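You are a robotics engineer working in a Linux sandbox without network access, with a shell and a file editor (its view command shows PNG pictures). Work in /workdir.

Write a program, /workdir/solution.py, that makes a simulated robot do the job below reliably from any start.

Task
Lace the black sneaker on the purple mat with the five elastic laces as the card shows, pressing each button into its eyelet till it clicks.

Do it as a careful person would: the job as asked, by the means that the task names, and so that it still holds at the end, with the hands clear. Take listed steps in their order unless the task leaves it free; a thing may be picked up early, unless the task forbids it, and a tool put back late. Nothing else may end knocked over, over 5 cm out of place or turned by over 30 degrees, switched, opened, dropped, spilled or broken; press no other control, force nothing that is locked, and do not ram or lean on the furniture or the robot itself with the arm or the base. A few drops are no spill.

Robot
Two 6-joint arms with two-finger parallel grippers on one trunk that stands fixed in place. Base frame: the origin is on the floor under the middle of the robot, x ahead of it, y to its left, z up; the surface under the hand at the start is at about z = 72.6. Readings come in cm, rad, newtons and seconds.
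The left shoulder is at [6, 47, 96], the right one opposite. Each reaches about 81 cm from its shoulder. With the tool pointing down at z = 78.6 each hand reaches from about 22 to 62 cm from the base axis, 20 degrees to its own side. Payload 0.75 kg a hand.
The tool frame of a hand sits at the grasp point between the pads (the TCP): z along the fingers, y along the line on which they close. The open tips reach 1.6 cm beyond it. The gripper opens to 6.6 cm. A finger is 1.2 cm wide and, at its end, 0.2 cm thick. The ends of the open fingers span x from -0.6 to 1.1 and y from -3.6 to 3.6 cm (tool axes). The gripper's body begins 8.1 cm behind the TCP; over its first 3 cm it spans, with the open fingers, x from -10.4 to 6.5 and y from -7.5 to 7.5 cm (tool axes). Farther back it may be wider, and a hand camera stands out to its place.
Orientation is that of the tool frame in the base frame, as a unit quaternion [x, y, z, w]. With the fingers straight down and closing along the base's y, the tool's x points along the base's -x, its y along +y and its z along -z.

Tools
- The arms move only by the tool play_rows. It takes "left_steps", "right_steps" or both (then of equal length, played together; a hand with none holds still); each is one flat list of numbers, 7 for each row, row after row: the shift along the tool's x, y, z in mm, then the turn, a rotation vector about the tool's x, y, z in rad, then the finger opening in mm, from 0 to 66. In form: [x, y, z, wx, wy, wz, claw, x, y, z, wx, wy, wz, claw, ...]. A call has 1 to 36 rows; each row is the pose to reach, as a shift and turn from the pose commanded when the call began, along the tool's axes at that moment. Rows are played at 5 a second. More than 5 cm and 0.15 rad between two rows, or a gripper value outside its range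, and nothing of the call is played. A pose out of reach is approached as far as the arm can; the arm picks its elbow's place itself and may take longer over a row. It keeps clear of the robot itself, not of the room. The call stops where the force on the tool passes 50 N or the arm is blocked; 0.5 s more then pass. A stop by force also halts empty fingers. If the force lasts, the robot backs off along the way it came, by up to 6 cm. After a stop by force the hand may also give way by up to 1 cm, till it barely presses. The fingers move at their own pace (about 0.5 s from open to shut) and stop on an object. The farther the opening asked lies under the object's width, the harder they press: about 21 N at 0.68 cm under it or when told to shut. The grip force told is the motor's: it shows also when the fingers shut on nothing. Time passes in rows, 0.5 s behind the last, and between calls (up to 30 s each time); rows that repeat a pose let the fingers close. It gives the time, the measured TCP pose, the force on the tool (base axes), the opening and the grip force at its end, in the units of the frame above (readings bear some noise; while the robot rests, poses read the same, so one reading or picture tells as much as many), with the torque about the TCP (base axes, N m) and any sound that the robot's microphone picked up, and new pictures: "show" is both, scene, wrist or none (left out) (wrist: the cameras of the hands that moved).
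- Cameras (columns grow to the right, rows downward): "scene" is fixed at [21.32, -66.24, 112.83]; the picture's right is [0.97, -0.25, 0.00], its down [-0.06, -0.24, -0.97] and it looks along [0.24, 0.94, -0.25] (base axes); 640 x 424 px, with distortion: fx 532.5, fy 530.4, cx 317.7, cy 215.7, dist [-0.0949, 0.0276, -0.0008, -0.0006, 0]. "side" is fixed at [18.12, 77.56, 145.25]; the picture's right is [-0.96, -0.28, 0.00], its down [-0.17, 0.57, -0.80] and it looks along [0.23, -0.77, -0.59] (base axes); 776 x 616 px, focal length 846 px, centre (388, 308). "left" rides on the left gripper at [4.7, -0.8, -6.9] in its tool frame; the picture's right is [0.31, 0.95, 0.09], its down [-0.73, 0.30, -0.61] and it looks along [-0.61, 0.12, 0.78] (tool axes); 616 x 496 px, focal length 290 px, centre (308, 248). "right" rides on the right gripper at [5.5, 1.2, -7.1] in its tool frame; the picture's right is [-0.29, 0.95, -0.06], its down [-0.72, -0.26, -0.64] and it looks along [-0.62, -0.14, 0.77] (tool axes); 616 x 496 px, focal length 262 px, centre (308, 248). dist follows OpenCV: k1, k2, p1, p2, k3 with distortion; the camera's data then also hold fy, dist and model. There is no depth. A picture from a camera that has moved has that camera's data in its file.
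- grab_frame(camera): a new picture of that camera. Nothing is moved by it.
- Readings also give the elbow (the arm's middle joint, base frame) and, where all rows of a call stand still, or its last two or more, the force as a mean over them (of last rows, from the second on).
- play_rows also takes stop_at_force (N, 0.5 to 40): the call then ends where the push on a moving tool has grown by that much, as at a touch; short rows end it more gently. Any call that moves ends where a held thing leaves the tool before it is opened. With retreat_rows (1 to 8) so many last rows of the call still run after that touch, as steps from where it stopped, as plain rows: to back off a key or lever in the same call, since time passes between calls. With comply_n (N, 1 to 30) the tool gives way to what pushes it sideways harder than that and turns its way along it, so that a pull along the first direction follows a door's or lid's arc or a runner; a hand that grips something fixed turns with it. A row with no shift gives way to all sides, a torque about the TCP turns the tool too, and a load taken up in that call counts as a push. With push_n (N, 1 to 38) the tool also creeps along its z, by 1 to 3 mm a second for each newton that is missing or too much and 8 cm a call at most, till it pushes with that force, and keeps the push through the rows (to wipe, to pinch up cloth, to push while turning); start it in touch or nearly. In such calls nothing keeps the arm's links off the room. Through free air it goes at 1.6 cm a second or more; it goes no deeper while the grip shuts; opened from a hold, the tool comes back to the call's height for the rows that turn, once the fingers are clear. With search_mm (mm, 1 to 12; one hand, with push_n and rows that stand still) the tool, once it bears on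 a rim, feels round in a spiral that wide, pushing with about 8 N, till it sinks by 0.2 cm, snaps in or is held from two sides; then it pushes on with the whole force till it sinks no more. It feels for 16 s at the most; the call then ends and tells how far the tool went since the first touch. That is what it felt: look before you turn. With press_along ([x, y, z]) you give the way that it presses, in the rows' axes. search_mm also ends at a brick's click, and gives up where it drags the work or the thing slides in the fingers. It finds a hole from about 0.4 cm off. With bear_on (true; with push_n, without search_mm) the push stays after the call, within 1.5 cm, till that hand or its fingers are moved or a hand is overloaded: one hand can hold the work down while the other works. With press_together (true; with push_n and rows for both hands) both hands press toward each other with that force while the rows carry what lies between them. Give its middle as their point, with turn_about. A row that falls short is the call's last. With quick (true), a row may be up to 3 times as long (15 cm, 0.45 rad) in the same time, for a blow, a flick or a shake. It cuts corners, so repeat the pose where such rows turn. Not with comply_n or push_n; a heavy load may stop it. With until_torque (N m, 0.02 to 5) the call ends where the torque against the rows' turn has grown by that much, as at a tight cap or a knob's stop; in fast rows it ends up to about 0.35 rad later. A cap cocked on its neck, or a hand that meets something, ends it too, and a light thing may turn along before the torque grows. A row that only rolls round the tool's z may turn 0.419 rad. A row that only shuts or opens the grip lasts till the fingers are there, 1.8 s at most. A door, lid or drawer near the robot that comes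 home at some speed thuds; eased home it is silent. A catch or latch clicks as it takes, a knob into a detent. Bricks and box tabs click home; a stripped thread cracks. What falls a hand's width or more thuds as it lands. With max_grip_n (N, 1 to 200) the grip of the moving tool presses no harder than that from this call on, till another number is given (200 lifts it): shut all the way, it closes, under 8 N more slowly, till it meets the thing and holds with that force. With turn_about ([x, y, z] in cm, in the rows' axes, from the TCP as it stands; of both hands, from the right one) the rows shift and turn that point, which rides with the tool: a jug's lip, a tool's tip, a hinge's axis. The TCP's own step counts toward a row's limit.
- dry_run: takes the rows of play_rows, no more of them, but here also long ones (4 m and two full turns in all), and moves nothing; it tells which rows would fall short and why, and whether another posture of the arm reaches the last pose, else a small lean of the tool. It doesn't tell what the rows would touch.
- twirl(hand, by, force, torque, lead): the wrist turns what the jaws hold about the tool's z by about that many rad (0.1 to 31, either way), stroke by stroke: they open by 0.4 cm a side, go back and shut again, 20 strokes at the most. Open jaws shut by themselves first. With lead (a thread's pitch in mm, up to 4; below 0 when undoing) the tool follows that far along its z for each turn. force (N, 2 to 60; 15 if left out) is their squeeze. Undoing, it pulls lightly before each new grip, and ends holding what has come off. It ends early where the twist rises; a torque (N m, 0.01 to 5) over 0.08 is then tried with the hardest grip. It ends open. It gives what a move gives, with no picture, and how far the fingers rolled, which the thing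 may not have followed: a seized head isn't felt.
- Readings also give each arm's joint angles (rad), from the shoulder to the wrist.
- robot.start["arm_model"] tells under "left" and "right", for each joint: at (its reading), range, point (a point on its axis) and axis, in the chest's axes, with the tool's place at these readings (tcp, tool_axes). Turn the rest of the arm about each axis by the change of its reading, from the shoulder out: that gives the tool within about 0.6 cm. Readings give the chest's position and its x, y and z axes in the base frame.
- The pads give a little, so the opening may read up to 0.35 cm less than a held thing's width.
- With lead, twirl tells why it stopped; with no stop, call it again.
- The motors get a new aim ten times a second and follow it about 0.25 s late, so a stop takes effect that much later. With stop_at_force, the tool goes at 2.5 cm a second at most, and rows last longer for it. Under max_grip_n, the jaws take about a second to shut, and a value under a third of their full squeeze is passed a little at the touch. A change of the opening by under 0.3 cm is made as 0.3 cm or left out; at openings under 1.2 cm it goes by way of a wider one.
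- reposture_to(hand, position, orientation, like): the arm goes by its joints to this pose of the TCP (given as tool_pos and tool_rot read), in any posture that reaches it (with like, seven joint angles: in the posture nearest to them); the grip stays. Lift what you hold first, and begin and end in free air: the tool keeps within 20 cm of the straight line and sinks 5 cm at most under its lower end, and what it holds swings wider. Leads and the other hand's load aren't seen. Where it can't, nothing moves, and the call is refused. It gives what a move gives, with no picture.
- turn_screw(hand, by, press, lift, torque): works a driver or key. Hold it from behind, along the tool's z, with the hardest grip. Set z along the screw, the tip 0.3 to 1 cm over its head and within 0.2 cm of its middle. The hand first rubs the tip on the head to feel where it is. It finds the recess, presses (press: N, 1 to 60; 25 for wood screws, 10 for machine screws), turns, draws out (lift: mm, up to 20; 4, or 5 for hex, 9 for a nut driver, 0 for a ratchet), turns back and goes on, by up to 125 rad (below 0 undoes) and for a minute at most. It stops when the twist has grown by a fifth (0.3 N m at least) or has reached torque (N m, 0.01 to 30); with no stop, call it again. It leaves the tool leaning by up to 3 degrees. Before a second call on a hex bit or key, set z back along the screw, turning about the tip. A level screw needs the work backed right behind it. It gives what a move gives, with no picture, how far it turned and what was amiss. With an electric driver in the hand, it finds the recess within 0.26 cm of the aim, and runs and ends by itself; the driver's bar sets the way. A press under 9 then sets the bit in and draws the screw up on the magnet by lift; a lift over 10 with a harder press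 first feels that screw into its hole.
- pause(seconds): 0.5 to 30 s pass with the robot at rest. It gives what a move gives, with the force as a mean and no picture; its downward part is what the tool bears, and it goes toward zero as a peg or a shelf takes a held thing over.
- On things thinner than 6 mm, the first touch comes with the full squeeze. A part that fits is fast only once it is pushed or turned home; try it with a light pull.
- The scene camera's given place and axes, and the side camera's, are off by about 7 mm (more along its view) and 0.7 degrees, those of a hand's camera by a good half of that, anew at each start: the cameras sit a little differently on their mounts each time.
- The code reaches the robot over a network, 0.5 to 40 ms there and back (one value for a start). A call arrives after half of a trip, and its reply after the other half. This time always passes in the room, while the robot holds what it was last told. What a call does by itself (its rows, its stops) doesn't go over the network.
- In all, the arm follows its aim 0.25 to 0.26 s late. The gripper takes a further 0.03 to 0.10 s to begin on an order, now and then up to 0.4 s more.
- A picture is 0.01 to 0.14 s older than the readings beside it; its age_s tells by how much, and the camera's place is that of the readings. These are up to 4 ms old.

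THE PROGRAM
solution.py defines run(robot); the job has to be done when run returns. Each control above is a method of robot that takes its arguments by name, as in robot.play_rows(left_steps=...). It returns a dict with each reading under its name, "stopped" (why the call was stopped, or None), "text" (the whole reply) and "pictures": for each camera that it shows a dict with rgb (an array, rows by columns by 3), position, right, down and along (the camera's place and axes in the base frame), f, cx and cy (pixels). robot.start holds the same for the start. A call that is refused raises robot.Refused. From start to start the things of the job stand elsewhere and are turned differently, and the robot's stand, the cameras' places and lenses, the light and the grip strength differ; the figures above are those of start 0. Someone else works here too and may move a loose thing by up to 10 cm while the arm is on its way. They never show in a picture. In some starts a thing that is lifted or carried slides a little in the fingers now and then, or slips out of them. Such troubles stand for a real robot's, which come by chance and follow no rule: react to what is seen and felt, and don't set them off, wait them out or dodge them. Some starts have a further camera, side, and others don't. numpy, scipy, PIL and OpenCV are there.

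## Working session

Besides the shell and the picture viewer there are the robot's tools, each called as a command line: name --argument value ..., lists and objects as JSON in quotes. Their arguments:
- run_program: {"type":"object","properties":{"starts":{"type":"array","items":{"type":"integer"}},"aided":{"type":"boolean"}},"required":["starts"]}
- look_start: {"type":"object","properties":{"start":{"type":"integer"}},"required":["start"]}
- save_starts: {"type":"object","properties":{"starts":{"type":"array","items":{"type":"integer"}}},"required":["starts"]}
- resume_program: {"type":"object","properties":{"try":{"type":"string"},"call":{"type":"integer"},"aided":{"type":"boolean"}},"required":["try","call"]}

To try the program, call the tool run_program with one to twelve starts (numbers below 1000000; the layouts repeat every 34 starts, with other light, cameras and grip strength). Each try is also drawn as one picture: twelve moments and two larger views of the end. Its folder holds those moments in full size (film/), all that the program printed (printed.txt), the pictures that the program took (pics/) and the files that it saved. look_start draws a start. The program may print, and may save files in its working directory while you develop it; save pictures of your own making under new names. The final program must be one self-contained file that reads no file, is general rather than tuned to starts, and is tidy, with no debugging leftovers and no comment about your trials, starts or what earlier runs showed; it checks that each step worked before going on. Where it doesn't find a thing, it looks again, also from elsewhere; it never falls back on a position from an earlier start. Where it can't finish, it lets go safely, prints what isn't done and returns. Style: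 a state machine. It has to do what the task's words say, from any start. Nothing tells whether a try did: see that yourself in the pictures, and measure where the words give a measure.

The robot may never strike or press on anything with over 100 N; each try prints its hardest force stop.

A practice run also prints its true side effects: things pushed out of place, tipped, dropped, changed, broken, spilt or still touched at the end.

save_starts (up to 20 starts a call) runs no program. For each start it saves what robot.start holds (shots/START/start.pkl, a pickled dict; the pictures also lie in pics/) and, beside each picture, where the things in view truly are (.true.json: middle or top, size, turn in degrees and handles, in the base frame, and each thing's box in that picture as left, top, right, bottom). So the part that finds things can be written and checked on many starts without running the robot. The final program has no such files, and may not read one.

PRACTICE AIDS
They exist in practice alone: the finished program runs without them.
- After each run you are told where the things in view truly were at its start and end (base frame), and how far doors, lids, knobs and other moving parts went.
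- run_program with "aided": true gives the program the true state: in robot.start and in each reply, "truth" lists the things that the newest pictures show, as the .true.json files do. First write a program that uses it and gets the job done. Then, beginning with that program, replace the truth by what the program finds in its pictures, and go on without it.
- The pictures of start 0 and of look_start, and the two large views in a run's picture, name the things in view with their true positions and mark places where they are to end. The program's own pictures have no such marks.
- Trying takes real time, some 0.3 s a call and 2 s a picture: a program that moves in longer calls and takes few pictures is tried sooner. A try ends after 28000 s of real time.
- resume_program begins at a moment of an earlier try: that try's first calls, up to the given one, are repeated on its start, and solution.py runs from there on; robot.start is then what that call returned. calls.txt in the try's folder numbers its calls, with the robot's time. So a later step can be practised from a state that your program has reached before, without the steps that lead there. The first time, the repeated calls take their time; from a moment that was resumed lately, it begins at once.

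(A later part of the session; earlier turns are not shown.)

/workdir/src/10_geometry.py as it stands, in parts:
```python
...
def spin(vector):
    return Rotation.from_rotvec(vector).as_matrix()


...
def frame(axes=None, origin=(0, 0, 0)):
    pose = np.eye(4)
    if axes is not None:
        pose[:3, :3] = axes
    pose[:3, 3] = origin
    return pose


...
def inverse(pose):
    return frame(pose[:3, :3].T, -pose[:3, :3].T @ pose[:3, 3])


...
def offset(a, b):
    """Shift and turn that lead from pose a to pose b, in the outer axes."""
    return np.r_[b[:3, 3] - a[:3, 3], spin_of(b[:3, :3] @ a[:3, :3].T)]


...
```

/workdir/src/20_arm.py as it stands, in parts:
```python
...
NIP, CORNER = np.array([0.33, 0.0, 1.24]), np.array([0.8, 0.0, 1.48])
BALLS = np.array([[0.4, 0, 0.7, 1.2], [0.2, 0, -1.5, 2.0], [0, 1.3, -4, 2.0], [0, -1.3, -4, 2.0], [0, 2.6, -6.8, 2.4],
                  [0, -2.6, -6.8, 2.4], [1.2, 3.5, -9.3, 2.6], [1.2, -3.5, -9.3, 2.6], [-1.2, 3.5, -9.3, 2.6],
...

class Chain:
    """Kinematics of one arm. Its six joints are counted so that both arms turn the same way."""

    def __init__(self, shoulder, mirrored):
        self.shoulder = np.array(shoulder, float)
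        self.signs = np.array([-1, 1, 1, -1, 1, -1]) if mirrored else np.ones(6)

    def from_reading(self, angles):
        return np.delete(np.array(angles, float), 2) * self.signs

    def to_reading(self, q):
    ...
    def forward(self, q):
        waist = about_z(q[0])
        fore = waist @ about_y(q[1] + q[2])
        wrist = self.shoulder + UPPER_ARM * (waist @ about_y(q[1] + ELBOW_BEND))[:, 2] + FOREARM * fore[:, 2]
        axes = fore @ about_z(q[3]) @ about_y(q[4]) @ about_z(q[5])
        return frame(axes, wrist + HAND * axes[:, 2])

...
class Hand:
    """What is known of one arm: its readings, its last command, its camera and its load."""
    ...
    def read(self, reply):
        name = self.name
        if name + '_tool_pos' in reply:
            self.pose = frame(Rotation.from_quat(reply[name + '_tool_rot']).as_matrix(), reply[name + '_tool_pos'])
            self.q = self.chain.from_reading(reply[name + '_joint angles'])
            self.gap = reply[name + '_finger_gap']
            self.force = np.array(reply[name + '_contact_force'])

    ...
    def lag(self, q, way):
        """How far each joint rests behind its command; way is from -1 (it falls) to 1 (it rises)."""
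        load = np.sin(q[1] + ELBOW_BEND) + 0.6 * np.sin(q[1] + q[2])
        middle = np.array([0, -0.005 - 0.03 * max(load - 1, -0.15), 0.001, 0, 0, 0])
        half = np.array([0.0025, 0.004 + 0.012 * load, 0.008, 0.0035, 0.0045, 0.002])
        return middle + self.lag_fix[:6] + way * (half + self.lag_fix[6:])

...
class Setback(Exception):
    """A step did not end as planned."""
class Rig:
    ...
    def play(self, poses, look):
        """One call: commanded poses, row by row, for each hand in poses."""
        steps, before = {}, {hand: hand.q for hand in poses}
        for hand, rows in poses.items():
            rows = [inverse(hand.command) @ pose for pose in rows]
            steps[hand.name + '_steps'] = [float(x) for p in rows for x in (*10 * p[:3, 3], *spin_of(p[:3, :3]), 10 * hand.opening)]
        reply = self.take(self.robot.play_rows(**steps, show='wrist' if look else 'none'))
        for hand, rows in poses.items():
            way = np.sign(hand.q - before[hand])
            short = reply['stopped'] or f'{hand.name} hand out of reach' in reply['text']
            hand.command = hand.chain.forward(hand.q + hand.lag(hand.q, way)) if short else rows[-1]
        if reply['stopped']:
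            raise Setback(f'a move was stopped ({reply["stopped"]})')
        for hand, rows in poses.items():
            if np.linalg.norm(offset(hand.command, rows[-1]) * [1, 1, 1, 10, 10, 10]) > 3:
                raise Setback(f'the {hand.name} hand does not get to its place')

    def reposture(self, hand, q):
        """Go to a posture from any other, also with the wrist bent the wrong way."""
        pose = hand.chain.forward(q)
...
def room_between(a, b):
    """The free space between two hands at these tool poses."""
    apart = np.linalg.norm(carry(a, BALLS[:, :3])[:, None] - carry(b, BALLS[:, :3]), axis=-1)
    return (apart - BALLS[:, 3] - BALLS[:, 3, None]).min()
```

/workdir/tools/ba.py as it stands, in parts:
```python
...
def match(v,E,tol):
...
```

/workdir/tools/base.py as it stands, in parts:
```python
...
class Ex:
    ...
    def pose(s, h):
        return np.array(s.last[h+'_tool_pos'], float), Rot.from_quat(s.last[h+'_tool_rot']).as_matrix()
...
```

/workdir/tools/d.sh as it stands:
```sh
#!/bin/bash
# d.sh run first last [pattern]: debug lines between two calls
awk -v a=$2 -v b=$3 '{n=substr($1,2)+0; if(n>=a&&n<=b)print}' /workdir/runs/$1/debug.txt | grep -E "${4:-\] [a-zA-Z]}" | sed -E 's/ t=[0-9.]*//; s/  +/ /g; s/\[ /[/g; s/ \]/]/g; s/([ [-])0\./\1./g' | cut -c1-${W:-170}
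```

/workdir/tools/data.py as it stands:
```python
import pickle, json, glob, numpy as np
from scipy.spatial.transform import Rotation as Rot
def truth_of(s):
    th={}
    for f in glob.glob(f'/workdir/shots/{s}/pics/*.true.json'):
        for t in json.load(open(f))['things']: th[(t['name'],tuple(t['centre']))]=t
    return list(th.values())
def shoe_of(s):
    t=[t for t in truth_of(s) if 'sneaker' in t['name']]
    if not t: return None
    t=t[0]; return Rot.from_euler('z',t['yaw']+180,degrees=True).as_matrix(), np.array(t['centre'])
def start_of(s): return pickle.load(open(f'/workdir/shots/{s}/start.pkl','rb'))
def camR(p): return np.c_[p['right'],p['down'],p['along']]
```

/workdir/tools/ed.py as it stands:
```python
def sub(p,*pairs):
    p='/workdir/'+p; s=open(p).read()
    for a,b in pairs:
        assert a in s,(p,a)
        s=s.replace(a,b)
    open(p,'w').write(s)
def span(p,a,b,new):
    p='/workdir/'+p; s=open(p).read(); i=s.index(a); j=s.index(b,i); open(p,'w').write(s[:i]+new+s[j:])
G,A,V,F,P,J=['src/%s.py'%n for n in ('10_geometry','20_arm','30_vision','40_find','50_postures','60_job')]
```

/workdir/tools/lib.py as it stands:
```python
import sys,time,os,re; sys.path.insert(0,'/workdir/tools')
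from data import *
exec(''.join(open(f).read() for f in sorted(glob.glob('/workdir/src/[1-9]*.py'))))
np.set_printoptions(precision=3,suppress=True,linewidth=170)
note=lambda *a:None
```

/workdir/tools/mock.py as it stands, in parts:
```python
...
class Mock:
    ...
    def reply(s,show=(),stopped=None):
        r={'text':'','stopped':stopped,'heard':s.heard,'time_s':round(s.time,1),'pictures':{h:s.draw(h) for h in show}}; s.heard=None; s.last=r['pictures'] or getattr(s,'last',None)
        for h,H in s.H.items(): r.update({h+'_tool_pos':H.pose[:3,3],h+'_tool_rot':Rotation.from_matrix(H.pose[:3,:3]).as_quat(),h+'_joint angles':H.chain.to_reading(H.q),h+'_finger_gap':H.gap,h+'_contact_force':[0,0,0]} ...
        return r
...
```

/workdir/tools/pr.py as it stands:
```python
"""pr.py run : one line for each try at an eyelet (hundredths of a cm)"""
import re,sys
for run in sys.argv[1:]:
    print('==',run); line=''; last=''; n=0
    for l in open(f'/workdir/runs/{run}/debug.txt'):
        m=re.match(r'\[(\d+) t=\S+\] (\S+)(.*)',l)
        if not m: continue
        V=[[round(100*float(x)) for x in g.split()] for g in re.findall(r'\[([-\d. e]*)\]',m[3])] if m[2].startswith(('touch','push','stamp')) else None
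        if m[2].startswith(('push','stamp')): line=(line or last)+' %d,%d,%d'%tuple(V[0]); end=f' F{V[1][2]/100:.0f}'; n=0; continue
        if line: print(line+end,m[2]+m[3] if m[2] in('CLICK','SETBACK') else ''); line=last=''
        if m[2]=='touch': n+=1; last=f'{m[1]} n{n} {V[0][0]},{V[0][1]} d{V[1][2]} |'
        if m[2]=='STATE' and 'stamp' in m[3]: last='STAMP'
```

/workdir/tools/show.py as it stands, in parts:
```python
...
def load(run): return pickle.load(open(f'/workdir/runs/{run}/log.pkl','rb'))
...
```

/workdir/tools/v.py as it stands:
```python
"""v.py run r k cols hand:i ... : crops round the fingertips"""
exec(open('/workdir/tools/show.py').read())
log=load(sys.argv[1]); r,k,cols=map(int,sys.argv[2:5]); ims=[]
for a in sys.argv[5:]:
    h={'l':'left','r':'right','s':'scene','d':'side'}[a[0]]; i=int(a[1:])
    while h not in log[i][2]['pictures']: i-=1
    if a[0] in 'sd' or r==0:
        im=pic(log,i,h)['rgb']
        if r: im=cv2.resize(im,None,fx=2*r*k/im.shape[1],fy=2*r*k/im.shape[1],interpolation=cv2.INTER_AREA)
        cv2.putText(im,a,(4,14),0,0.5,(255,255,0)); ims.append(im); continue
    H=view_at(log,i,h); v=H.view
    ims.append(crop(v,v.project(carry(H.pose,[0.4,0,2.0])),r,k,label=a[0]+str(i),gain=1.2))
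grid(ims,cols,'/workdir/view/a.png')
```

View /workdir/runs/031_start96/film/05_99s.png

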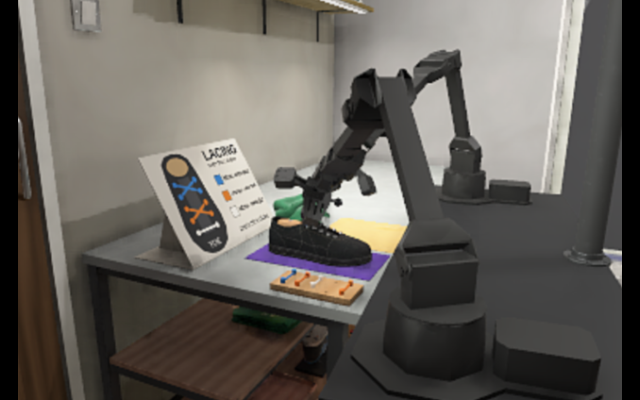

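```bash
cd /workdir && cat > /tmp/t.py <<'E'
exec(open('/workdir/tools/show.py').read())
for run,h,calls in (('031_start96','left',(4,5,89,100,114)),('031_start96','right',(4,84,99,113)),('029_start103','right',(4,58,184))):
  log=load(run)
  for mode in (0,1):
    H=Hand(h,log[0][2]); cmd=H.pose
    for i,(name,kw,rep) in enumerate(log):
        if not i: continue
        q0=H.q; H.read(rep)
        if h+'_steps' in kw: r=np.array(kw[h+'_steps'][-7:]); cmd=cmd@frame(spin(r[3:6]),r[:3]/10)
        if rep.get('stopped'): cmd=H.chain.forward(H.q+H.lag(H.q,np.sign(H.q-q0))) if mode else H.pose
        if i in calls or i==len(log)-1: print(run,h,mode,i,H.pose[:3,3].round(),offset(H.pose,cmd).round(3))
E
python3 /tmp/t.py
```

```text
031_start96 left 0 4 [ 35.  24. 101.] [-0.097  0.113  0.385 -0.008 -0.008 -0.004]
031_start96 left 0 5 [ 40.  20. 101.] [ 0.281 -0.148 -0.251  0.003  0.003  0.002]
031_start96 left 0 89 [ 37.  23. 104.] [-0.012  0.112  0.24   0.004  0.003  0.009]
031_start96 left 0 100 [ 41.  19. 102.] [ 0.084 -0.21  -0.473  0.009  0.007  0.003]
031_start96 left 0 114 [ 40.  18. 101.] [ 0.07  -0.242 -0.454  0.015  0.003 -0.001]
031_start96 left 0 127 [ 35.  23. 102.] [-0.13   0.078  0.26   0.004 -0.003  0.008]
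031_start96 left 1 4 [ 35.  24. 101.] [-0.097  0.113  0.385 -0.008 -0.008 -0.004]
031_start96 left 1 5 [ 40.  20. 101.] [ 0.281 -0.148 -0.251  0.003  0.003  0.002]
031_start96 left 1 89 [ 37.  23. 104.] [-0.041 -0.07   0.189  0.015  0.006  0.005]
031_start96 left 1 100 [ 41.  19. 102.] [ 0.03  -0.365 -0.587  0.021  0.01  -0.   ]
031_start96 left 1 114 [ 40.  18. 101.] [ 0.01  -0.383 -0.575  0.027  0.006 -0.005]
031_start96 left 1 127 [ 35.  23. 102.] [-0.166 -0.073  0.209  0.016  0.     0.004]
031_start96 right 0 4 [ 35. -24. 101.] [-0.006 -0.136  0.36   0.004 -0.013 -0.003]
031_start96 right 0 84 [ 35. -24. 101.] [-0.05  -0.086  0.836  0.009 -0.012  0.003]
031_start96 right 0 99 [ 35. -24. 102.] [-0.105  0.01  -0.681 -0.018  0.011  0.008]
031_start96 right 0 113 [ 35. -24. 101.] [-0.113 -0.005 -0.74  -0.018  0.008  0.008]
031_start96 right 0 127 [ 35. -24. 101.] [-0.146  0.103 -0.856 -0.016  0.011  0.006]
031_start96 right 1 4 [ 35. -24. 101.] [-0.006 -0.136  0.36   0.004 -0.013 -0.003]
031_start96 right 1 84 [ 35. -24. 101.] [-0.196 -0.246  1.384  0.016 -0.019  0.01 ]
031_start96 right 1 99 [ 35. -24. 102.] [-0.249 -0.146 -0.133 -0.01   0.004  0.016]
031_start96 right 1 113 [ 35. -24. 101.] [-0.254 -0.158 -0.192 -0.011  0.001  0.016]
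031_start96 right 1 127 [ 35. -24. 101.] [-0.285 -0.049 -0.309 -0.008  0.004  0.014]
029_start103 right 0 4 [ 35. -24. 101.] [-0.042 -0.086  0.405 -0.002 -0.014 -0.001]
029_start103 right 0 58 [ 35. -24. 101.] [-0.08  -0.236  0.366 -0.007 -0.008  0.002]
029_start103 right 0 184 [ 35. -24. 101.] [ 0.119  0.341 -0.132 -0.011  0.001 -0.002]
029_start103 right 1 4 [ 35. -24. 101.] [-0.042 -0.086  0.405 -0.002 -0.014 -0.001]
029_start103 right 1 58 [ 35. -24. 101.] [-0.08  -0.236  0.366 -0.007 -0.008  0.002]
029_start103 right 1 184 [ 35. -24. 101.] [ 0.048  0.464 -0.518 -0.019  0.008  0.001]
```

```bash
cd /workdir && for s in 75 94 72 79 99 100; do echo "== $s" $(grep -h "help" runs/031_start$s/debug.txt | cut -d']' -f2); python3 tools/pr.py 031_start$s | awk '/^==/{next} {if(f)print} /CLICK [34]/{f=1} /CLICK [89]/{f=0}' | cut -c1-150; done
```

```text
== 75 help 0.829 1.445 help 2.504 2.504
57 n3 11,-1 d-12 | 22,-7,-6 12,-6,3 10,-9,2 0,0,14 2,4,25 F16 
68 n2 9,-3 d-17 | 15,-15,-3 5,-8,2 6,-6,4 3,-9,1 F15 
86 n5 8,-1 d-18 | 32,-13,-10 F6 
94 n4 -5,0 d-17 | 2,1,-12 -1,-11,11 -12,2,24 -6,-3,47 -2,-9,68 F17 
105 n1 -6,2 d-21 | 10,-13,-10 1,-11,5 -3,-11,8 -1,-12,11 F16 
122 n3 -7,2 d-21 | 9,-16,-10 -3,-11,9 -7,-3,20 -4,-6,34 -7,-4,38 -1,-5,39 -5,-4,39 7,-7,46 7,-6,47 10,-9,47 F33 
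142 n5 -1,5 d-22 | 15,-8,-4 -1,-12,10 -5,-5,13 -4,1,34 -1,0,39 -5,-6,36 -2,-2,39 -2,-1,40 -2,-2,41 -2,-2,41 -3,-1,40 F35 
160 n3 0,7 d-18 | 14,-10,10 14,-8,26 13,-10,37 11,-8,39 11,-8,40 7,-9,41 7,-9,41 8,-10,40 6,-9,41 5,-9,42 F32 
177 n2 -2,1 d-29 | -40,45,-30 -25,12,-28 -25,12,-28 F7 CLICK 8 stamp
226 n6 9,-1 d-8 | 11,-11,10 1,-7,22 2,-6,34 -2,-7,55 F10 CLICK 9 0
== 94 help 1.265 1.265 help 1.322 1.322
44 n2 8,-5 d-10 | 8,21,3 -1,32,14 F12 
53 n3 0,5 d-16 | 10,-4,8 6,1,9 2,5,13 -2,8,19 F14 
71 n5 5,-11 d-7 | 8,-10,8 6,-12,9 0,-15,10 1,-12,14 F16 
82 n3 11,-1 d-15 | 13,-12,-3 2,-9,7 -4,2,27 -1,0,35 -7,-2,35 -4,1,34 -3,0,33 -5,-1,33 -7,1,33 -1,1,39 F35 
106 n5 -13,0 d-29 | 12,-4,-40 0,-1,-36 -10,1,-33 -10,1,-33 F14 CLICK 8 stamp
153 n5 -1,-11 d-20 | 21,14,-12 21,0,16 10,3,18 4,5,25 0,11,29 F16 
165 n3 5,-3 d-22 | 34,-10,1 F3 
172 n2 2,-6 d-21 | 11,-17,-8 -4,-10,3 -4,-10,3 -4,-9,5 F12 
181 n1 -7,3 d-21 | -1,-1,5 -17,6,22 -17,9,40 -18,1,70 F10 CLICK 9 3
== 72 help 0.821 1.898 help 2.644 2.688
46 n1 -4,-6 d-24 | 0,-10,-7 3,3,12 -3,10,32 0,-2,46 0,2,65 8,-8,89 F17 
62 n1 -2,-2 d-24 | 9,-12,-28 -8,-9,-25 -8,-9,-25 F11 CLICK 8 stamp
108 n2 2,6 d-17 | -5,10,-3 8,-3,17 6,0,30 9,-1,48 9,0,73 F14 CLICK 9 0
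== 79 help 0.646 1.211 help 4.785 4.785
62 n5 -2,-6 d-20 | 1,5,-22 8,-6,2 2,-8,8 -2,-5,12 -2,-4,16 -5,-2,30 -9,2,38 -7,1,45 -31,10,50 -33,11,61 F25 CLICK 8 0
119 n4 -3,-4 d-21 | 6,-18,-9 7,-11,14 3,-7,19 0,-7,16 F17 
133 n6 -4,0 d-14 | 15,12,-9 10,-17,9 7,-14,13 5,-12,15 F17 
143 n2 4,-3 d-17 | -9,3,1 -15,6,17 -8,-4,29 -10,-2,37 -13,-1,43 -9,-3,44 -13,-1,45 -7,-5,53 -4,-4,74 F22 CLICK 9 2
== 99 help 0.834 0.848 help 0.451 0.451
54 n1 -3,-5 d-14 | -7,8,6 -4,6,23 -10,10,32 -3,8,37 -4,8,65 F17 CLICK 8 0
106 n3 -7,0 d-19 | 1,-7,9 -15,-2,16 -15,-2,14 -16,-1,15 F14 
118 n4 -11,4 d-26 | 18,-9,-11 59,28,28 F4 
124 n1 -3,4 d-29 | 12,-16,-6 2,-10,9 -8,-12,15 -14,-6,23 -14,-6,31 -10,-7,35 -12,-7,39 -5,-7,46 0,-12,58 F23 
144 n2 2,9 d-13 | 18,-28,-38 -5,-18,-37 -8,-14,-37 -11,-10,-36 -11,-10,-36 F16 CLICK 9 stamp
== 100 help 1.319 2.319
52 n1 1,5 d-23 | 22,0,-9 6,-6,9 0,-9,15 -1,-2,38 1,-8,44 1,-8,59 F18 CLICK 8 0
128 n4 8,2 d-29 | 56,-25,-4 F4 
133 n1 7,0 d-14 | 15,1,8 4,-2,28 -3,-2,35 -6,-2,42 -6,-1,49 -4,-2,59 -6,-2,64 2,-2,71 F24 CLICK 9 1
```

```bash
cd /workdir && cat > /tmp/e.py <<'E'
exec(open('/workdir/tools/ed.py').read())
span(A,"BALLS = np.array","\n\nclass Chain",'''BALLS = np.array([[0.4, 0, 0.7, 1.2], [0.2, 0, -1.5, 2.0], [0, 0, -10, 3.5], [0, 0, -14, 3.5], [0, 0, -19, 4.0],
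                  [-8.6, 0, -11.7, 3.1], [-5, 0, -12, 2.5], [5.6, 0, -8.2, 2.0],
                  *[[x, side * y, z, radius] for side in (-1, 1) for x, y, z, radius in (
                      (0, 1.3, -4, 2.0), (0, 2.6, -6.8, 2.4), (1.2, 3.5, -9.3, 2.6), (-1.2, 3.5, -9.3, 2.6),
                      (1.4, 5.8, -9.5, 1.9), (-1.4, 5.8, -9.5, 1.9))]])
''')
sub(A,("""        for hand, rows in poses.items():
            way = np.sign(hand.q - before[hand])
            short = reply['stopped'] or f'{hand.name} hand out of reach' in reply['text']
            hand.command = hand.chain.forward(hand.q + hand.lag(hand.q, way)) if short else rows[-1]
        if reply['stopped']:
            raise Setback(f'a move was stopped ({reply["stopped"]})')
""","""        if reply['stopped']:
            for hand in self.hands:
                hand.command = hand.pose
            raise Setback(reply['stopped'])
        for hand, rows in poses.items():
            short = f'{hand.name} hand out of reach' in reply['text']
            hand.command = hand.chain.forward(hand.q + hand.lag(hand.q, np.sign(hand.q - before[hand]))) if short else rows[-1]
"""))
E
python3 /tmp/e.py; cat > tools/t_room.py <<'E'
exec(open('/workdir/tools/show.py').read())
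for d in sorted(glob.glob(f'/workdir/runs/{sys.argv[1]}*')):
    run=d.split('/')[-1]; log=load(run); out=[]; L=Hand('left',log[0][2]); R=Hand('right',log[0][2])
    S=pickle.load(open(d+'/states.pkl','rb')); helped=False; wait=[]
    for s,e in zip(S,S[1:]):
        _,job,_,hands=pickle.loads(e[2]); rooms=[]
        if s[1] in('press','turn_in','carry') and hands[0]['shoe'] is not None:
            for i in range(s[0]+1,e[0]+1):
                L.read(log[i][2]); R.read(log[i][2])
                rooms.append((room_between(L.pose,R.pose),room_between(inverse(hands[0]['shoe'])@L.pose,inverse(hands[1]['shoe'])@R.pose)))
            if rooms:
                m=np.min(rooms,axis=0)
                if job.get('helper'): out.append('%s%d %.1f/%.1f'%(s[1][0],job['eyelet']['@right'],*m))
                elif m[1]<9: wait.append(m)
    print(run[9:],'wait',np.min(wait,axis=0).round(1),*out)
E
python3 tools/t_room.py 031; tools/d.sh 031_start75 142 152 push | tail -3;  tools/d.sh 031_start94 82 94 push | tail -3; tools/d.sh 031_start72 40 62 'push|shoe|over|follow' | cut -c1-130
```

```text
100 wait [1.5 1.8] t8 4.6/2.2 p8 6.2/4.1
70 wait [1.6 2.4] t8 3.8/4.8 p8 3.1/4.0 t9 3.7/4.9 p9 2.9/3.9
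72 wait [1.3 0.9] t8 5.1/3.3 p8 5.8/3.8 t9 3.0/1.3 p9 2.7/1.5
75 wait [0.6 1.2] t8 4.3/3.9 p8 4.3/4.0 t8 1.0/0.3 p8 4.1/3.7 t8 4.6/4.4 p8 3.5/3.3 t9 4.5/4.5 p9 3.3/3.5
77 wait [2.  1.8] t8 5.6/3.4 p8 5.9/3.8 t9 5.6/3.4 p9 5.3/3.1
79 wait [1.2 1.6] t8 0.2/0.2 p8 3.1/3.8 t9 3.9/4.1 p9 2.5/2.7
94 wait [2.2 1.3] t8 4.4/3.9 p8 4.2/3.8 t8 5.2/4.6 p8 4.3/4.1 t9 4.9/3.9 p9 3.9/3.1
95 wait [0.4 1.5] t8 4.1/3.4 p8 5.1/4.0 t9 4.1/3.8 p9 4.0/3.9
96 wait [1.9 3. ] t8 -0.7/0.0 t8 -0.3/0.3 t8 -0.1/0.6 t8 0.6/1.0 p8 1.6/2.4
97 wait [2.  1.9] t8 4.1/4.7 p8 3.5/4.0 t9 4.1/4.5 p9 3.6/3.8
98 wait [1.4 1.3] t8 3.7/4.4 p8 3.3/3.9 t9 3.6/4.4 p9 2.0/2.7
99 wait [1.9 0.8] t8 4.2/3.4 p8 4.4/3.7 t9 5.2/3.6 p9 4.5/3.1
[150] push30 [-.02 -.01 .4] [-9.2 -15. 26.3] -.322 .395
[151] push34 [-.02 -.02 .41] [-14.1 -20.2 28.1] -.322 .401
[152] push38 [-.02 -.02 .41] [-10.1 -19.2 31.3] -.322 .404
[90] push30 [-.05 -.01 .33] [-15.8 -22. 29.8] -.084 .347
[91] push34 [-.07 .01 .33] [-12.4 -19.9 31.2] -.084 .314
[92] push38 [-.01 .01 .39] [-14.9 -25.4 35.4] -.084 .295
[40] shoe left [.04 .03 -. . -. -.] [1, 2, 3, 9] []
[40] push14 [.03 -.05 .66] [-5.1 9. 15.2] .214 .471
[42] follow right [.26 -.49 -.17 -.02 .01 -.01] [1, 2, 6, 7, 8, 9] [] 3.316 2.862
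[43] follow right [. -.31 -.27 -.01 . -.] [6, 7, 8, 9] [] 2.153 2.176
[44] shoe right [. . -. -. -. -.] [6, 7, 8] []
[45] shoe right [.03 -.06 -. -. . -.] [5, 6, 7] []
[46] shoe right [-.01 .07 . -. -. -.] [6, 7, 8] []
[47] shoe right [-.01 -.04 . . -. .01] [6, 7, 8] []
[47] push2 [. -.1 -.07] [-7.4 -6.6 4.4] .206 .613
[48] shoe right [-.02 -.1 -. -. . -.02] [6, 7, 8] []
[48] push6 [.03 .03 .12] [-4.6 -7.1 6.1] .206 .609
[49] shoe right [-.01 -.03 -. . . .] [6, 7, 8] []
[49] push10 [-.03 .1 .32] [-3.1 -5.8 9.9] .206 .547
[50] shoe right [-.02 .02 -. -. -. -.] [6, 7] []
[50] push14 [. -.02 .46] [-4.7 -10. 13.7] .159 .599
[51] shoe right [.03 -.01 -. . -. .01] [5, 6, 7] []
[51] push18 [. .02 .65] [-4.2 -10.4 16.2] .112 .533
[52] shoe right [-.01 .02 -. . -. .] [5, 6, 7] []
[52] push22 [.08 -.08 .89] [-4.4 -11.8 17.4] -.148 .578
[52] shoe right [.01 .04 -.02 -. -. -.] [5, 6, 7] []
[53] shoe right [.02 -.04 .02 -. . -.] [5, 6, 7] []
[54] shoe right [-.04 -.04 .01 -.01 . -.] [5, 6, 7] []
[55] shoe right [-.05 -.03 .04 -. . -.] [5, 6, 7] []
[56] shoe right [-.04 -.05 -.02 -. . -.] [5, 6, 7] []
[59] shoe right [. .07 -.02 . -. .] [6, 7, 9] []
[59] over [.15 .25 -1.27] [.01 -.11 -.77]
[60] shoe right [.01 .01 -.01 . -. -.] [6, 7, 9] []
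[60] over [.02 -.04 -1.13] [.01 -.1 -.77]
[61] shoe right [. -.01 -.01 . . .] [6, 7, 9] []
[61] over [-.03 -.22 -.44] [-.04 -.05 -.77]
[62] shoe right [-.01 -. . -. -. -.] [6, 7, 9] []
```

```bash
cd /workdir && tools/d.sh 031_start75 24 116 'held right|push|SETB|lift|grasped' | cut -c1-110; tools/d.sh 031_start94 18 62 'held right|push|SETB|lift|grasped' | cut -c1-110
```

```text
[35] grasped left .95 [.46 . 1.18] [. 21.8 .]
[38] held right .97 [.5 -.03 1.25] 28.196 [1.07 -.03 2.32] .601
[39] held right .97 [.48 -.03 1.23] 31.06 [1.11 -.03 2.28] .589
[40] held right .97 [.46 -.03 1.21] 31.06 [1.09 -.03 2.26] .585
[47] push2 [-.11 -.09 -.02] [.8 -.5 4.2] .233 .532
[48] push6 [-.07 .07 .27] [-5.1 8.8 5.1] .209 .499
[49] push10 [-.09 .05 .6] [-2.8 5.5 8.3] .209 .535
[51] held right .97 [.48 -.06 1.23] 31.06 [1.11 -.06 2.28] .548
[52] held right .97 [.46 -.06 1.21] 31.06 [1.09 -.06 2.26] .477
[53] held right .97 [.5 -.06 1.25] 31.06 [1.13 -.06 2.29] .39
[54] held right .97 [.5 -.03 1.25] 31.06 [1.13 -.03 2.29] .373
[58] push2 [.22 -.07 -.06] [-2.3 -.4 4.6] .222 .42
[59] push6 [.12 -.06 .03] [-7.1 -9.8 7.9] .222 .403
[60] push10 [.1 -.09 .02] [-9.3 -12.5 11.8] .197 .394
[61] push14 [-. . .14] [-9. -10. 14.9] .173 .387
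[62] push18 [.02 .04 .25] [-6.4 -10.9 16.4] .077 .341
[63] lift 1 .238 [5. 4.9 -9.4]
[64] lift 2.5 .67 [6.1 4. -9.]
[64] held right .97 [.34 -.03 1.09] 31.06 [.97 -.03 2.14] .369
[65] held right .97 [.34 -.03 1.09] 39.655 [1.12 -.03 2.03] .339
[66] held right .97 [.34 -.06 1.09] 39.655 [1.12 -.06 2.03] .352
[69] push2 [.15 -.15 -.03] [-8.5 -8.5 5.6] -.019 .325
[70] push6 [.05 -.08 .02] [-6.5 -7.7 7.8] -.019 .321
[71] push10 [.06 -.06 .04] [-6.7 -9.3 14.5] -.019 .315
[72] push14 [.03 -.09 .01] [-6.3 -11.3 15.] .005 .333
[73] lift 1 .259 [6.8 6.2 -10.]
[74] lift 2.5 .606 [5.8 6. -9.8]
[74] held right .97 [.32 -.03 1.07] 39.655 [1.1 -.03 2.01] .355
[75] held right .97 [.32 -.03 1.07] 39.655 [1.1 -.03 2.01] .366
[76] held right .97 [.32 -.03 1.07] 39.655 [1.1 -.03 2.01] .373
[80] SETBACK the button has shifted in the fingers
[82] held right .97 [.32 . 1.07] 39.655 [1.1 . 2.01] .401
[83] held right .97 [.32 -.06 1.07] 39.655 [1.1 -.06 2.01] .303
[84] held right .97 [.39 -.06 1.14] 39.655 [1.17 -.06 2.08] .336
[85] held right .97 [.41 -.03 1.16] 39.655 [1.19 -.03 2.1] .399
[87] push2 [.32 -.13 -.1] [-3.1 -3.7 5.8] .104 .367
[88] lift 1 .388 [6.6 7.6 -10.3]
[88] held right .97 [.39 . 1.14] 39.655 [1.17 . 2.08] .349
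[89] held right .97 [.39 -.06 1.14] 39.655 [1.17 -.06 2.08] .393
[90] held right .97 [.41 -.06 1.16] 39.655 [1.19 -.06 2.1] .337
[95] push2 [.02 .01 -.12] [-4. -4.1 5.5] .079 .353
[96] push6 [-.01 -.11 .11] [-4.2 -5.6 7.8] .055 .346
[97] push10 [-.12 .02 .24] [-5.5 -8. 13.5] .104 .377
[98] push14 [-.06 -.03 .47] [-5.2 -9.3 13.9] .03 .326
[99] push18 [-.02 -.09 .68] [-8.1 -11.5 17.1] -.167 .389
[100] lift 1 -.022 [9.5 11.4 -12.7]
[101] lift 2.5 .107 [7.1 9.3 -13.9]
[102] lift 4 .678 [5.4 6.7 -9.5]
[102] held right .97 [.18 -.03 .96] 39.655 [.96 -.03 1.9] .338
[103] held right .97 [.17 -.06 .95] 31.06 [.8 -.06 1.99] .423
[104] held right .97 [.18 -.06 .96] 31.06 [.81 -.06 2.01] .374
[106] push2 [.1 -.13 -.1] [-4.3 -3.7 3.1] -.161 .346
[107] push6 [.01 -.11 .05] [-5.7 -6. 8.1] -.185 .372
[108] push10 [-.03 -.11 .08] [-7.8 -11.6 12.2] -.21 .381
[109] push14 [-.01 -.12 .11] [-7.6 -10.3 16.2] -.258 .37
[110] lift 1 .021 [4.7 7.8 -9.]
[111] lift 2.5 .335 [7. 7.5 -7.6]
[112] lift 4 .745 [7.4 9.2 -8.4]
[112] held right .97 [.13 -.06 .91] 31.06 [.76 -.06 1.95] .414
[113] held right .97 [.13 -.03 .91] 31.06 [.76 -.03 1.95] .398
[114] held right .97 [.13 -.06 .91] 31.06 [.76 -.06 1.95] .387
[116] SETBACK the button has shifted in the fingers
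[21] grasped right .96 [.35 . 1.17] [. 21.23 .]
[21] held right .96 [.33 -.06 1.15] 21.233 [.78 -.06 2.29] .489
[24] held right .96 [.33 -.03 1.15] 21.233 [.78 -.03 2.29] .404
[25] held right .96 [.33 -.03 1.15] 26.962 [.89 -.03 2.24] .486
[26] held right .96 [.32 -.03 1.14] 26.962 [.87 -.03 2.22] .502
[34] push2 [.07 -.08 .08] [-8.8 11.1 5.8] .181 .453
[35] push6 [-. -. .21] [-9.5 12.3 9.8] .205 .436
[36] push10 [. . .28] [-8.5 10.7 13.3] .205 .379
[37] push14 [.01 .01 .52] [-6.6 8.7 14.1] .181 .464
[39] held right .96 [.33 . 1.15] 26.962 [.89 . 2.24] .513
[40] held right .96 [.35 -.06 1.17] 26.962 [.9 -.06 2.26] .449
[41] held right .96 [.32 -.03 1.14] 26.962 [.87 -.03 2.22] .375
[42] held right .96 [.28 . 1.1] 29.827 [.89 . 2.16] .367
[45] push2 [.08 .21 .03] [-6.5 -7.7 4.9] .062 .406
[46] push6 [-.01 .32 .14] [-9.3 -10.9 12.] .013 .352
[47] lift 1 .348 [7.2 6.9 -1.]
[48] lift 2.5 .782 [2.1 4.3 -.7]
[48] held right .96 [.3 . 1.12] 29.827 [.91 . 2.18] .343
[49] held right .96 [.3 -.03 1.12] 32.692 [.96 -.03 2.14] .321
[50] held right .96 [.3 -.03 1.12] 32.692 [.96 -.03 2.14] .337
[54] push2 [.1 -.04 .08] [-5.4 -6.8 6.3] .001 .399
[55] push6 [.06 .01 .09] [-8.9 -9.3 10.6] -.023 .358
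[56] push10 [.02 .05 .13] [-10.2 -10.6 13.4] -.048 .404
[57] push14 [-.02 .08 .19] [-6.5 -10.1 14.1] -.097 .376
[58] lift 1 .25 [7.2 6.5 -1.2]
[59] lift 2.5 .661 [4.4 2.7 -1.1]
[59] held right .96 [.23 -.06 1.05] 32.692 [.89 -.06 2.07] .361
[60] held right .96 [.21 -.06 1.03] 35.557 [.92 -.06 2.02] .315
[61] held right .96 [.19 -.06 1.01] 38.421 [.95 -.06 1.97] .317
[62] SETBACK the button has shifted in the fingers
```

```bash
cd /workdir && cat > /tmp/t.py <<'E'
import re,glob
rows=[]
for d in sorted(glob.glob('/workdir/runs/02[69]_*')+glob.glob('/workdir/runs/031_*')):
    last=None; L=[]
    for l in open(d+'/debug.txt'):
        m=re.match(r'\[(\d+) t=\S+\] (\S+)(.*)',l)
        if not m: continue
        if m[2]=='lift': L.append(round(100*float(m[3].split()[1]))); continue
        if L: rows.append((last,L,d.split('start')[-1]+':'+m[1],m[2]+m[3][:6] if m[2] in('STATE','push2') else '')); L=[]
        if m[2].startswith('push'):
            v=[float(x) for x in re.findall(r'\[([-\d. e]*)\]',m[3])[0].split()]; j=float(m[3].split()[-2])
            if m[2]=='push2': j0=j
            last=(round(v[2]-(j0-j)*(j0-j>0.06),2),int(m[2][4:]),round(j0-j,2),round((v[0]**2+v[1]**2)**.5,2))
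rows.sort()
print(len(rows))
for r in rows:
    if r[0][0]>0.22 or len(r[1])>2: print(*r)
E
python3 /tmp/t.py; python3 tools/pr.py 031_start75 | awk '/CLICK 9/{f=1;next} f{print} /CLICK 2/{f=0}' | cut -c1-170
```

```text
125
(-0.24, 2, 0.0, 2.58) [11, 29, 81] 69:273 
(-0.16, 10, 0.17, 0.13) [0, 16, 50] 69:47 
(-0.11, 2, 0.0, 0.46) [10, 32, 97] 69:137 
(-0.05, 6, 0.0, 0.32) [0, 2, 3, 0] 95:261 push2 [ 0.2
(0.01, 14, 0.1, 0.12) [2, 34, 74] 75:115 
(0.01, 18, 0.09, 0.16) [14, 30, 74] 99:41 
(0.04, 14, -0.02, 0.2) [-1, 7, 38] 71:101 
(0.04, 14, 0.0, 0.1) [-1, -2, -2, 1] 88:314 push2 [0.12
(0.11, 6, 0.0, 0.22) [-3, -2, -4, -3] 78:263 push2 [0.08
(0.13, 14, 0.0, 0.05) [0, 1, 1, 1] 100:40 push2 [ 0. 
(0.14, 2, 0.0, 2.07) [7, 10, 36] 69:298 
(0.15, 10, -0.02, 0.23) [1, 0, -1, -2] 82:62 push2 [0.2 
(0.16, 14, 0.02, 0.22) [-3, 0, -2, -3] 90:282 push2 [ 0.2
(0.18, 14, -0.05, 0.11) [-3, -4, -4, -2] 95:40 push2 [0.  
(0.23, 22, 0.09, 0.22) [3, 3, 1, 1] 78:293 push2 [-0.2
(0.24, 14, 0.02, 0.27) [7, 33, 83] 84:132 
(0.26, 22, 0.0, 0.24) [0, -2, -1, 1] 99:331 push2 [-0.2
(0.28, 6, 0.0, 0.65) [58] 99:124 
(0.28, 14, 0.0, 0.25) [1, 3, 1, 0] 76:287 push2 [0.2 
(0.28, 14, 0.19, 0.2) [39] 84:279 
(0.29, 34, 0.02, 0.16) [69] 86:116 
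(0.3, 6, 0.05, 0.24) [0, 3, 98] 93:103 
(0.31, 34, 0.0, 0.07) [-2, -6, -4, -6] 103:116 STATE stamp
(0.32, 34, 0.19, 0.03) [-2, -4, -1, 0] 87:233 STATE stamp
(0.34, 34, 0.24, 0.12) [-2, -1, 0, 1] 99:137 STATE stamp
(0.37, 2, 0.0, 4.32) [88] 69:346 
(0.37, 38, 0.1, 0.13) [3, 7, 69] 75:138 
(0.39, 18, 0.22, 0.15) [0, 0, 5, 2] 114:310 STATE stamp
(0.39, 38, -0.02, 0.01) [6, 9, 9, 9] 94:96 STATE stamp
(0.4, 34, 0.0, 0.19) [12, 6, 12, 15] 84:304 STATE stamp
(0.4, 42, 0.05, 0.03) [4, 48] 75:158 
(0.41, 2, 0.0, 3.41) [71] 69:205 
(0.43, 18, 0.25, 0.09) [-2, 11, 68] 75:105 
(0.48, 22, 0.33, 0.08) [0, 2, 0, 0] 114:118 STATE stamp
(0.48, 34, 0.1, 0.09) [8, 6, 13, 15] 92:132 STATE stamp
(0.53, 34, 0.0, 0.11) [-4, -5, -7, -9] 68:109 
(0.53, 34, 0.05, 0.03) [5, 4, 6, 5] 83:61 STATE stamp
(0.53, 34, 0.05, 0.09) [4, 6, 6, 3] 89:72 STATE stamp
(0.54, 6, 0.0, 0.43) [56] 75:280 
(0.54, 22, 0.35, 0.11) [0, 0, 1, 6] 72:56 STATE stamp
(0.55, 2, 0.0, 3.99) [62] 69:216 
(0.55, 34, 0.02, 0.08) [-1, -1, 1, -1] 91:92 STATE stamp
(0.55, 38, -0.03, 0.14) [34, 80] 75:297 
(0.56, 34, 0.22, 0.19) [1, 3, 4, 5] 88:145 STATE stamp
(0.58, 34, 0.07, 0.11) [0, 3, 2, 1] 114:190 STATE stamp
(0.59, 34, 0.02, 0.2) [0, 0, 0, 1] 81:126 STATE stamp
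(0.64, 42, 0.07, 0.2) [-1, -2, -3, -1] 99:212 STATE stamp
(0.65, 34, 0.02, 0.15) [-1, -1, 0, 1] 76:152 STATE stamp
(0.66, 42, 0.05, 0.12) [5, 3, 1, 2] 100:105 STATE stamp
(0.74, 2, 0.0, 4.5) [97] 69:194 
(0.81, 14, 0.2, 0.11) [70] 75:272 
(1.22, 2, 0.0, 5.12) [87] 69:337 
(1.25, 18, -0.12, 0.28) [18, 44] 75:311 
(1.36, 2, 0.0, 6.37) [77] 69:186 
(1.38, 2, 0.0, 6.45) [45] 69:333 push2 [-4.6
264 n3 4,-3 d-20 | 18,2,12 17,7,61 12,6,76 11,3,101 F17 
274 n3 7,-8 d-20 | 18,15,19 31,30,54 F7 
282 n3 7,8 d-12 | 0,-9,14 -9,-10,50 -7,-9,52 -6,-9,52 -6,-9,53 -7,-12,55 -6,-13,53 -4,-11,52 -5,-15,53 -6,-13,55 F39 
301 n5 -6,10 d-21 | 6,0,8 -2,7,64 -3,2,90 9,5,100 26,9,125 F17 
314 n4 -5,2 d-23 | -13,-11,13 -19,8,82 5,6,117 F8 
345 n6 0,8 d-12 | 3,4,12 -3,3,43 4,2,65 F11 CLICK 2 0
```

```bash
cd /workdir && tools/d.sh 031_start75 238 284 'held left|shoe left|follow left|identify left|grasped|push|pick' | cut -c1-120 | head -60; python3 tools/v.py 031_start75 80 2 4 l258 l260 l262 l264 l266 l268 l272 l282 l292 l301 l306 l317
```

```text
[238] STATE pick
[241] pick 1.3 [-.5 .11 -1.25]
[242] pick .4 [.03 .16 -.23]
[243] pick 0 [-. -.17 -.11]
[244] pick 0 [-.03 -.18 -.1]
[245] pick 0 [-.01 -.13 -.04]
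[246] grasped left .97 [.46 . 1.28] [. 21.52 .]
[246] held left .97 [.46 .06 1.28] 21.524 [.91 .06 2.41] .183
[254] grasped right .97 [.29 -. 1.17] [. 21.45 .]
[257] held left .97 [.48 .06 1.3] 21.524 [.93 .06 2.43] .367
[257] identify left 4 [.12 .18 .19 -.01 -.01 -.] [0, 1, 2, 3, 4, 6, 7, 9] [] 3.977 4.733
[258] held left .97 [.48 .06 1.3] 24.388 [.98 .06 2.41] .528
[258] follow left [.02 -.1 -.06 . -.01 .] [0, 1, 2, 3, 6, 7] [] 3.433 4.91
[259] held left .97 [.5 .06 1.31] 24.388 [1. .06 2.43] .478
[259] follow left [-.03 -.08 .02 .01 .01 .] [0, 1, 2, 6, 7] [3] 2.24 4.151
[260] held left .97 [.5 .06 1.31] 24.388 [1. .06 2.43] .479
[260] shoe left [.02 -.04 .05 -. . .] [0, 1, 2, 5, 6, 7] [9]
[261] held left .97 [.51 .06 1.33] 32.983 [1.18 .06 2.36] .457
[261] shoe left [.03 -.05 -.03 -. -. -.] [0, 1, 3, 5, 6, 7] [9]
[262] shoe left [-.01 -.03 -. -. . .] [0, 1, 2, 3, 6, 7] []
[263] shoe left [. .01 . -. -. -.] [0, 1, 2, 3, 4, 5, 6, 7] [9]
[264] shoe left [-.01 .02 -. . -. -.] [0, 1, 3, 4, 5, 6, 7] [8, 9]
[265] shoe left [.02 -.03 . -. . .] [0, 1, 2, 3, 5, 6, 7] [8, 9]
[265] push2 [.18 .02 .12] [-1.9 2.5 2.6] .272 .466
[266] shoe left [.02 -.02 . -. . -.] [0, 1, 3, 5, 6, 7] [8, 9]
[266] push6 [.17 .07 .61] [. -2. 4.8] .296 .464
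[267] shoe left [. . . -. . .] [0, 1, 3, 5, 6, 7] [8]
[267] push10 [.12 .06 .76] [-7. 10.8 14.4] .247 .423
[268] shoe left [-. -.03 -. . -. .] [0, 1, 5, 6, 7] []
[268] push14 [.11 .03 1.01] [-2.8 2.8 17.2] .077 .378
[268] shoe left [-. . .01 . -. .] [0, 1, 5, 6, 7] []
[269] shoe left [. .04 -.01 -. -. -.] [0, 1, 2, 3, 4, 5, 6, 7] [8, 9]
[269] held left .97 [.19 .06 1.02] 32.983 [.85 .06 2.04] .333
[270] held left .97 [.26 .06 1.09] 32.983 [.92 .06 2.12] .389
[270] shoe left [.11 .01 .17 -. -. .01] [0, 1, 2, 5, 6, 7] [8, 9]
[271] held left .97 [.28 .06 1.11] 32.983 [.94 .06 2.13] .402
[271] shoe left [-.1 -.07 .08 . -.01 .01] [0, 1, 5, 6, 7] [9]
[272] shoe left [.08 -.02 -. . . -.] [0, 1, 5, 6, 7] [9]
[273] shoe left [-.01 .01 -. . . -.] [0, 1, 4, 5, 6, 7] [8, 9]
[274] shoe left [. .01 -. . . .] [0, 1, 3, 4, 5, 6, 7] [9]
[275] shoe left [-.01 .01 . -. -. .01] [1, 5, 6, 7] [0, 9]
[275] push2 [.18 .15 .19] [-4.9 6.5 3.6] -.02 .378
[276] shoe left [.09 -.1 . -. . -.01] [5, 6, 7] [0, 9]
[276] push6 [.31 .3 .54] [-3.7 4.6 7.4] -.02 .319
[276] shoe left [.01 .01 -.02 -.01 .01 -.01] [1, 3, 5, 6, 7] [0, 9]
[277] shoe left [-.05 .08 -.02 . -. .01] [0, 1, 2, 3, 5, 6, 7] [9]
[277] held left .97 [.3 .06 1.13] 32.983 [.96 .06 2.15] .4
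[278] held left .97 [.3 .06 1.13] 32.983 [.96 .06 2.15] .402
[278] shoe left [.05 -.01 .03 -. . .] [0, 2, 5, 6, 7] [8, 9]
[279] held left .97 [.28 .06 1.11] 32.983 [.94 .06 2.13] .398
[279] shoe left [-.01 -.02 .03 -. . -.] [0, 1, 2, 5, 6, 7] [9]
[280] shoe left [-. -.02 -. . -. -.] [0, 1, 2, 4, 5, 6, 7] [9]
[281] shoe left [-.01 .02 . -. . .] [0, 1, 2, 5, 6, 7] [9]
[282] shoe left [-. . . . . .] [0, 1, 2, 5, 6, 7] [9]
[283] shoe left [.01 -.02 -. -. -. -.] [0, 1, 2, 3, 5, 6, 7] [9]
[283] push2 [-. -.09 .14] [-1.5 1. 3.] .004 .43
[284] shoe left [-.02 -.02 . -. -. .] [0, 1, 5, 6, 7] [9]
[284] push6 [-.09 -.1 .5] [-1.2 1.9 6.1] .004 .462
```

View /workdir/view/a.png

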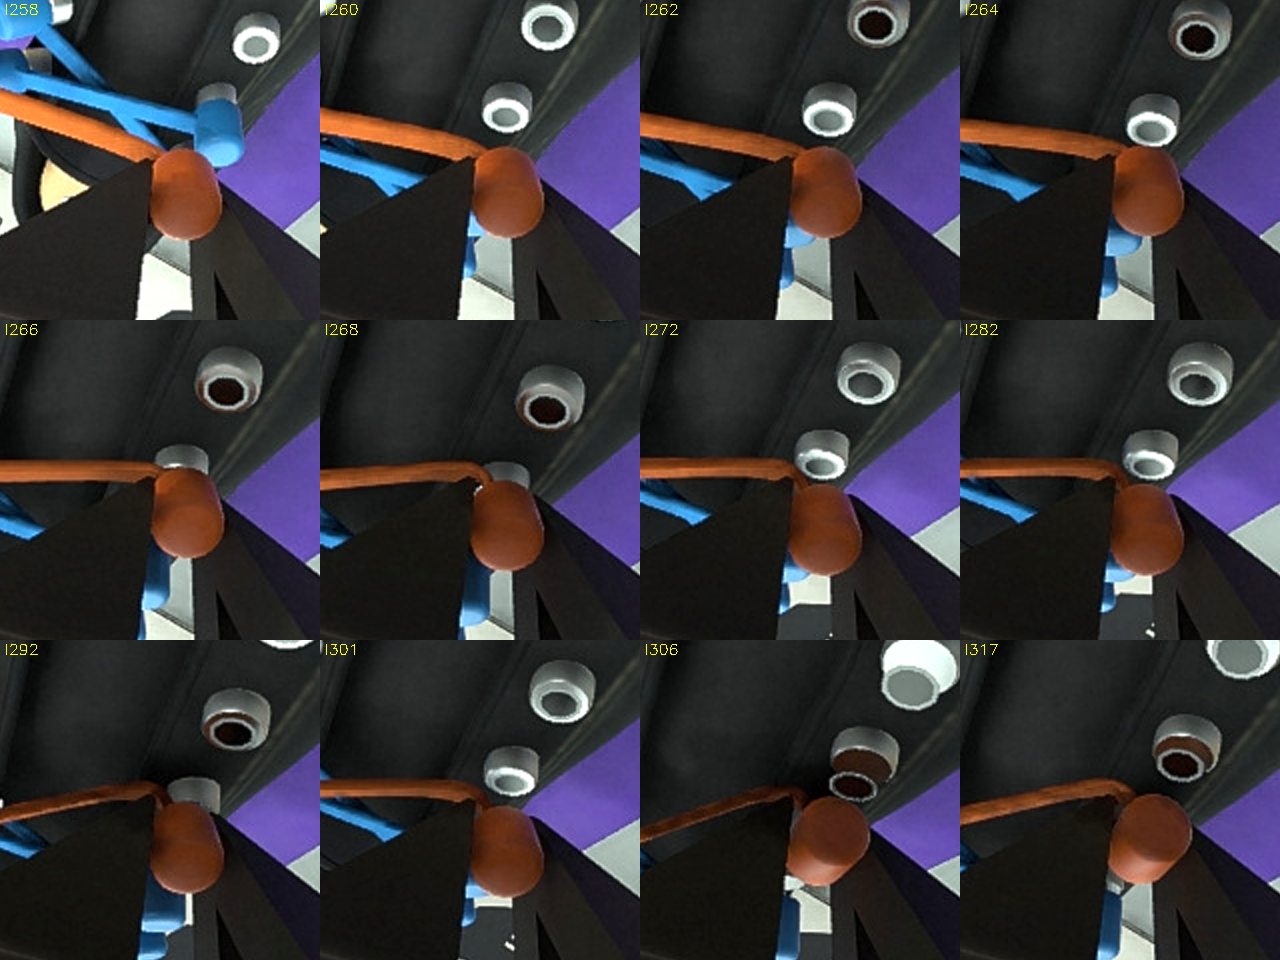

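```bash
cd /workdir && cat > tools/t_lean.py <<'E'
exec(open('/workdir/tools/lib.py').read())
R=[]
for d in sorted(glob.glob('/workdir/runs/02[69]_*')+glob.glob('/workdir/runs/03[1-9]_*')):
    lean={}; g={}; pre={}; tries=0; first=None
    for l in open(d+'/debug.txt'):
        m=re.match(r'\[(\d+) t=\S+\]\s+(\S+)(.*)',l)
        if not m: continue
        w=m[3].split()
        if m[2]=='grasped': g[w[0]]=lean[w[0]]=float(re.findall(r'\[([-\d. e]*)\]',m[3])[1].split()[1])
        if m[2]=='held' and float(w[-1])>0.25: lean[w[0]]=float(m[3].split(']')[1].split()[0])
        if m[2]=='STATE' and w[0]=='press' and tries==0: pre=dict(lean)
        if m[2].startswith('push'):
            v=[float(x) for x in re.findall(r'\[([-\d. e]*)\]',m[3])[0].split()]; j=float(w[-2])
            if m[2]=='push2':
                tries+=1; j0=j
                if tries==1: first=dict(lean)
        if m[2]=='CLICK':
            h='left' if int(w[0])<5 else 'right'
            R.append((h=='right',g[h],pre[h]-g[h],first[h]-pre[h],tries==1 and w[1]!='stamp',v[0]-0.75*(v[2]-0.62),j0-j,v[0],v[2])); tries=0
R=np.array(R,float)
for h in (0,1):
    r=R[R[:,0]==h]; print('hand',h,len(r),'first try',r[:,4].mean().round(2))
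    for col,name in((2,'carry'),(3,'hover')):
        for lo,hi in((-30,-4),(-4,-1),(-1,1),(1,4),(4,7),(7,30)):
            s=r[(r[:,col]>lo)&(r[:,col]<=hi)]; ok=s[(s[:,4]==1)&(s[:,6]<0.06)]
            if len(s): print(' ',name,lo,hi,len(s),'ok %.2f'%s[:,4].mean(),*(['x %.2f+-%.2f'%(ok[:,5].mean(),ok[:,5].std()),'raw %.2f z %.2f'%(ok[:,7].mean(),ok[:,8].mean())] if len(ok) else []))
E
python3 tools/t_lean.py
```

```text
hand 0 162 first try 0.88
  carry -1 1 45 ok 0.84 x 0.02+-0.11 raw 0.01 z 0.60
  carry 1 4 96 ok 0.89 x 0.02+-0.11 raw 0.02 z 0.62
  carry 4 7 19 ok 0.89 x 0.05+-0.14 raw 0.05 z 0.62
  carry 7 30 2 ok 1.00 x 0.08+-0.07 raw 0.08 z 0.61
  hover -30 -4 1 ok 1.00 x 0.02+-0.00 raw -0.01 z 0.58
  hover -4 -1 6 ok 0.83 x -0.05+-0.03 raw -0.03 z 0.66
  hover -1 1 134 ok 0.89 x 0.02+-0.11 raw 0.02 z 0.61
  hover 1 4 17 ok 0.82 x 0.03+-0.10 raw 0.05 z 0.64
  hover 4 7 3 ok 1.00 x 0.14+-0.08 raw 0.10 z 0.57
  hover 7 30 1 ok 0.00
hand 1 161 first try 0.75
  carry -1 1 38 ok 0.74 x 0.09+-0.13 raw 0.06 z 0.58
  carry 1 4 71 ok 0.72 x -0.03+-0.13 raw -0.01 z 0.65
  carry 4 7 40 ok 0.75 x 0.02+-0.14 raw 0.02 z 0.62
  carry 7 30 12 ok 0.92 x -0.00+-0.11 raw -0.00 z 0.62
  hover -4 -1 4 ok 0.75 x 0.08+-0.10 raw 0.05 z 0.58
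  hover -1 1 120 ok 0.74 x 0.00+-0.15 raw 0.01 z 0.62
  hover 1 4 32 ok 0.78 x 0.03+-0.11 raw 0.04 z 0.63
  hover 4 7 2 ok 0.50 x -0.03+-0.00 raw 0.05 z 0.73
  hover 7 30 3 ok 0.67 x 0.08+-0.06 raw 0.07 z 0.60
```

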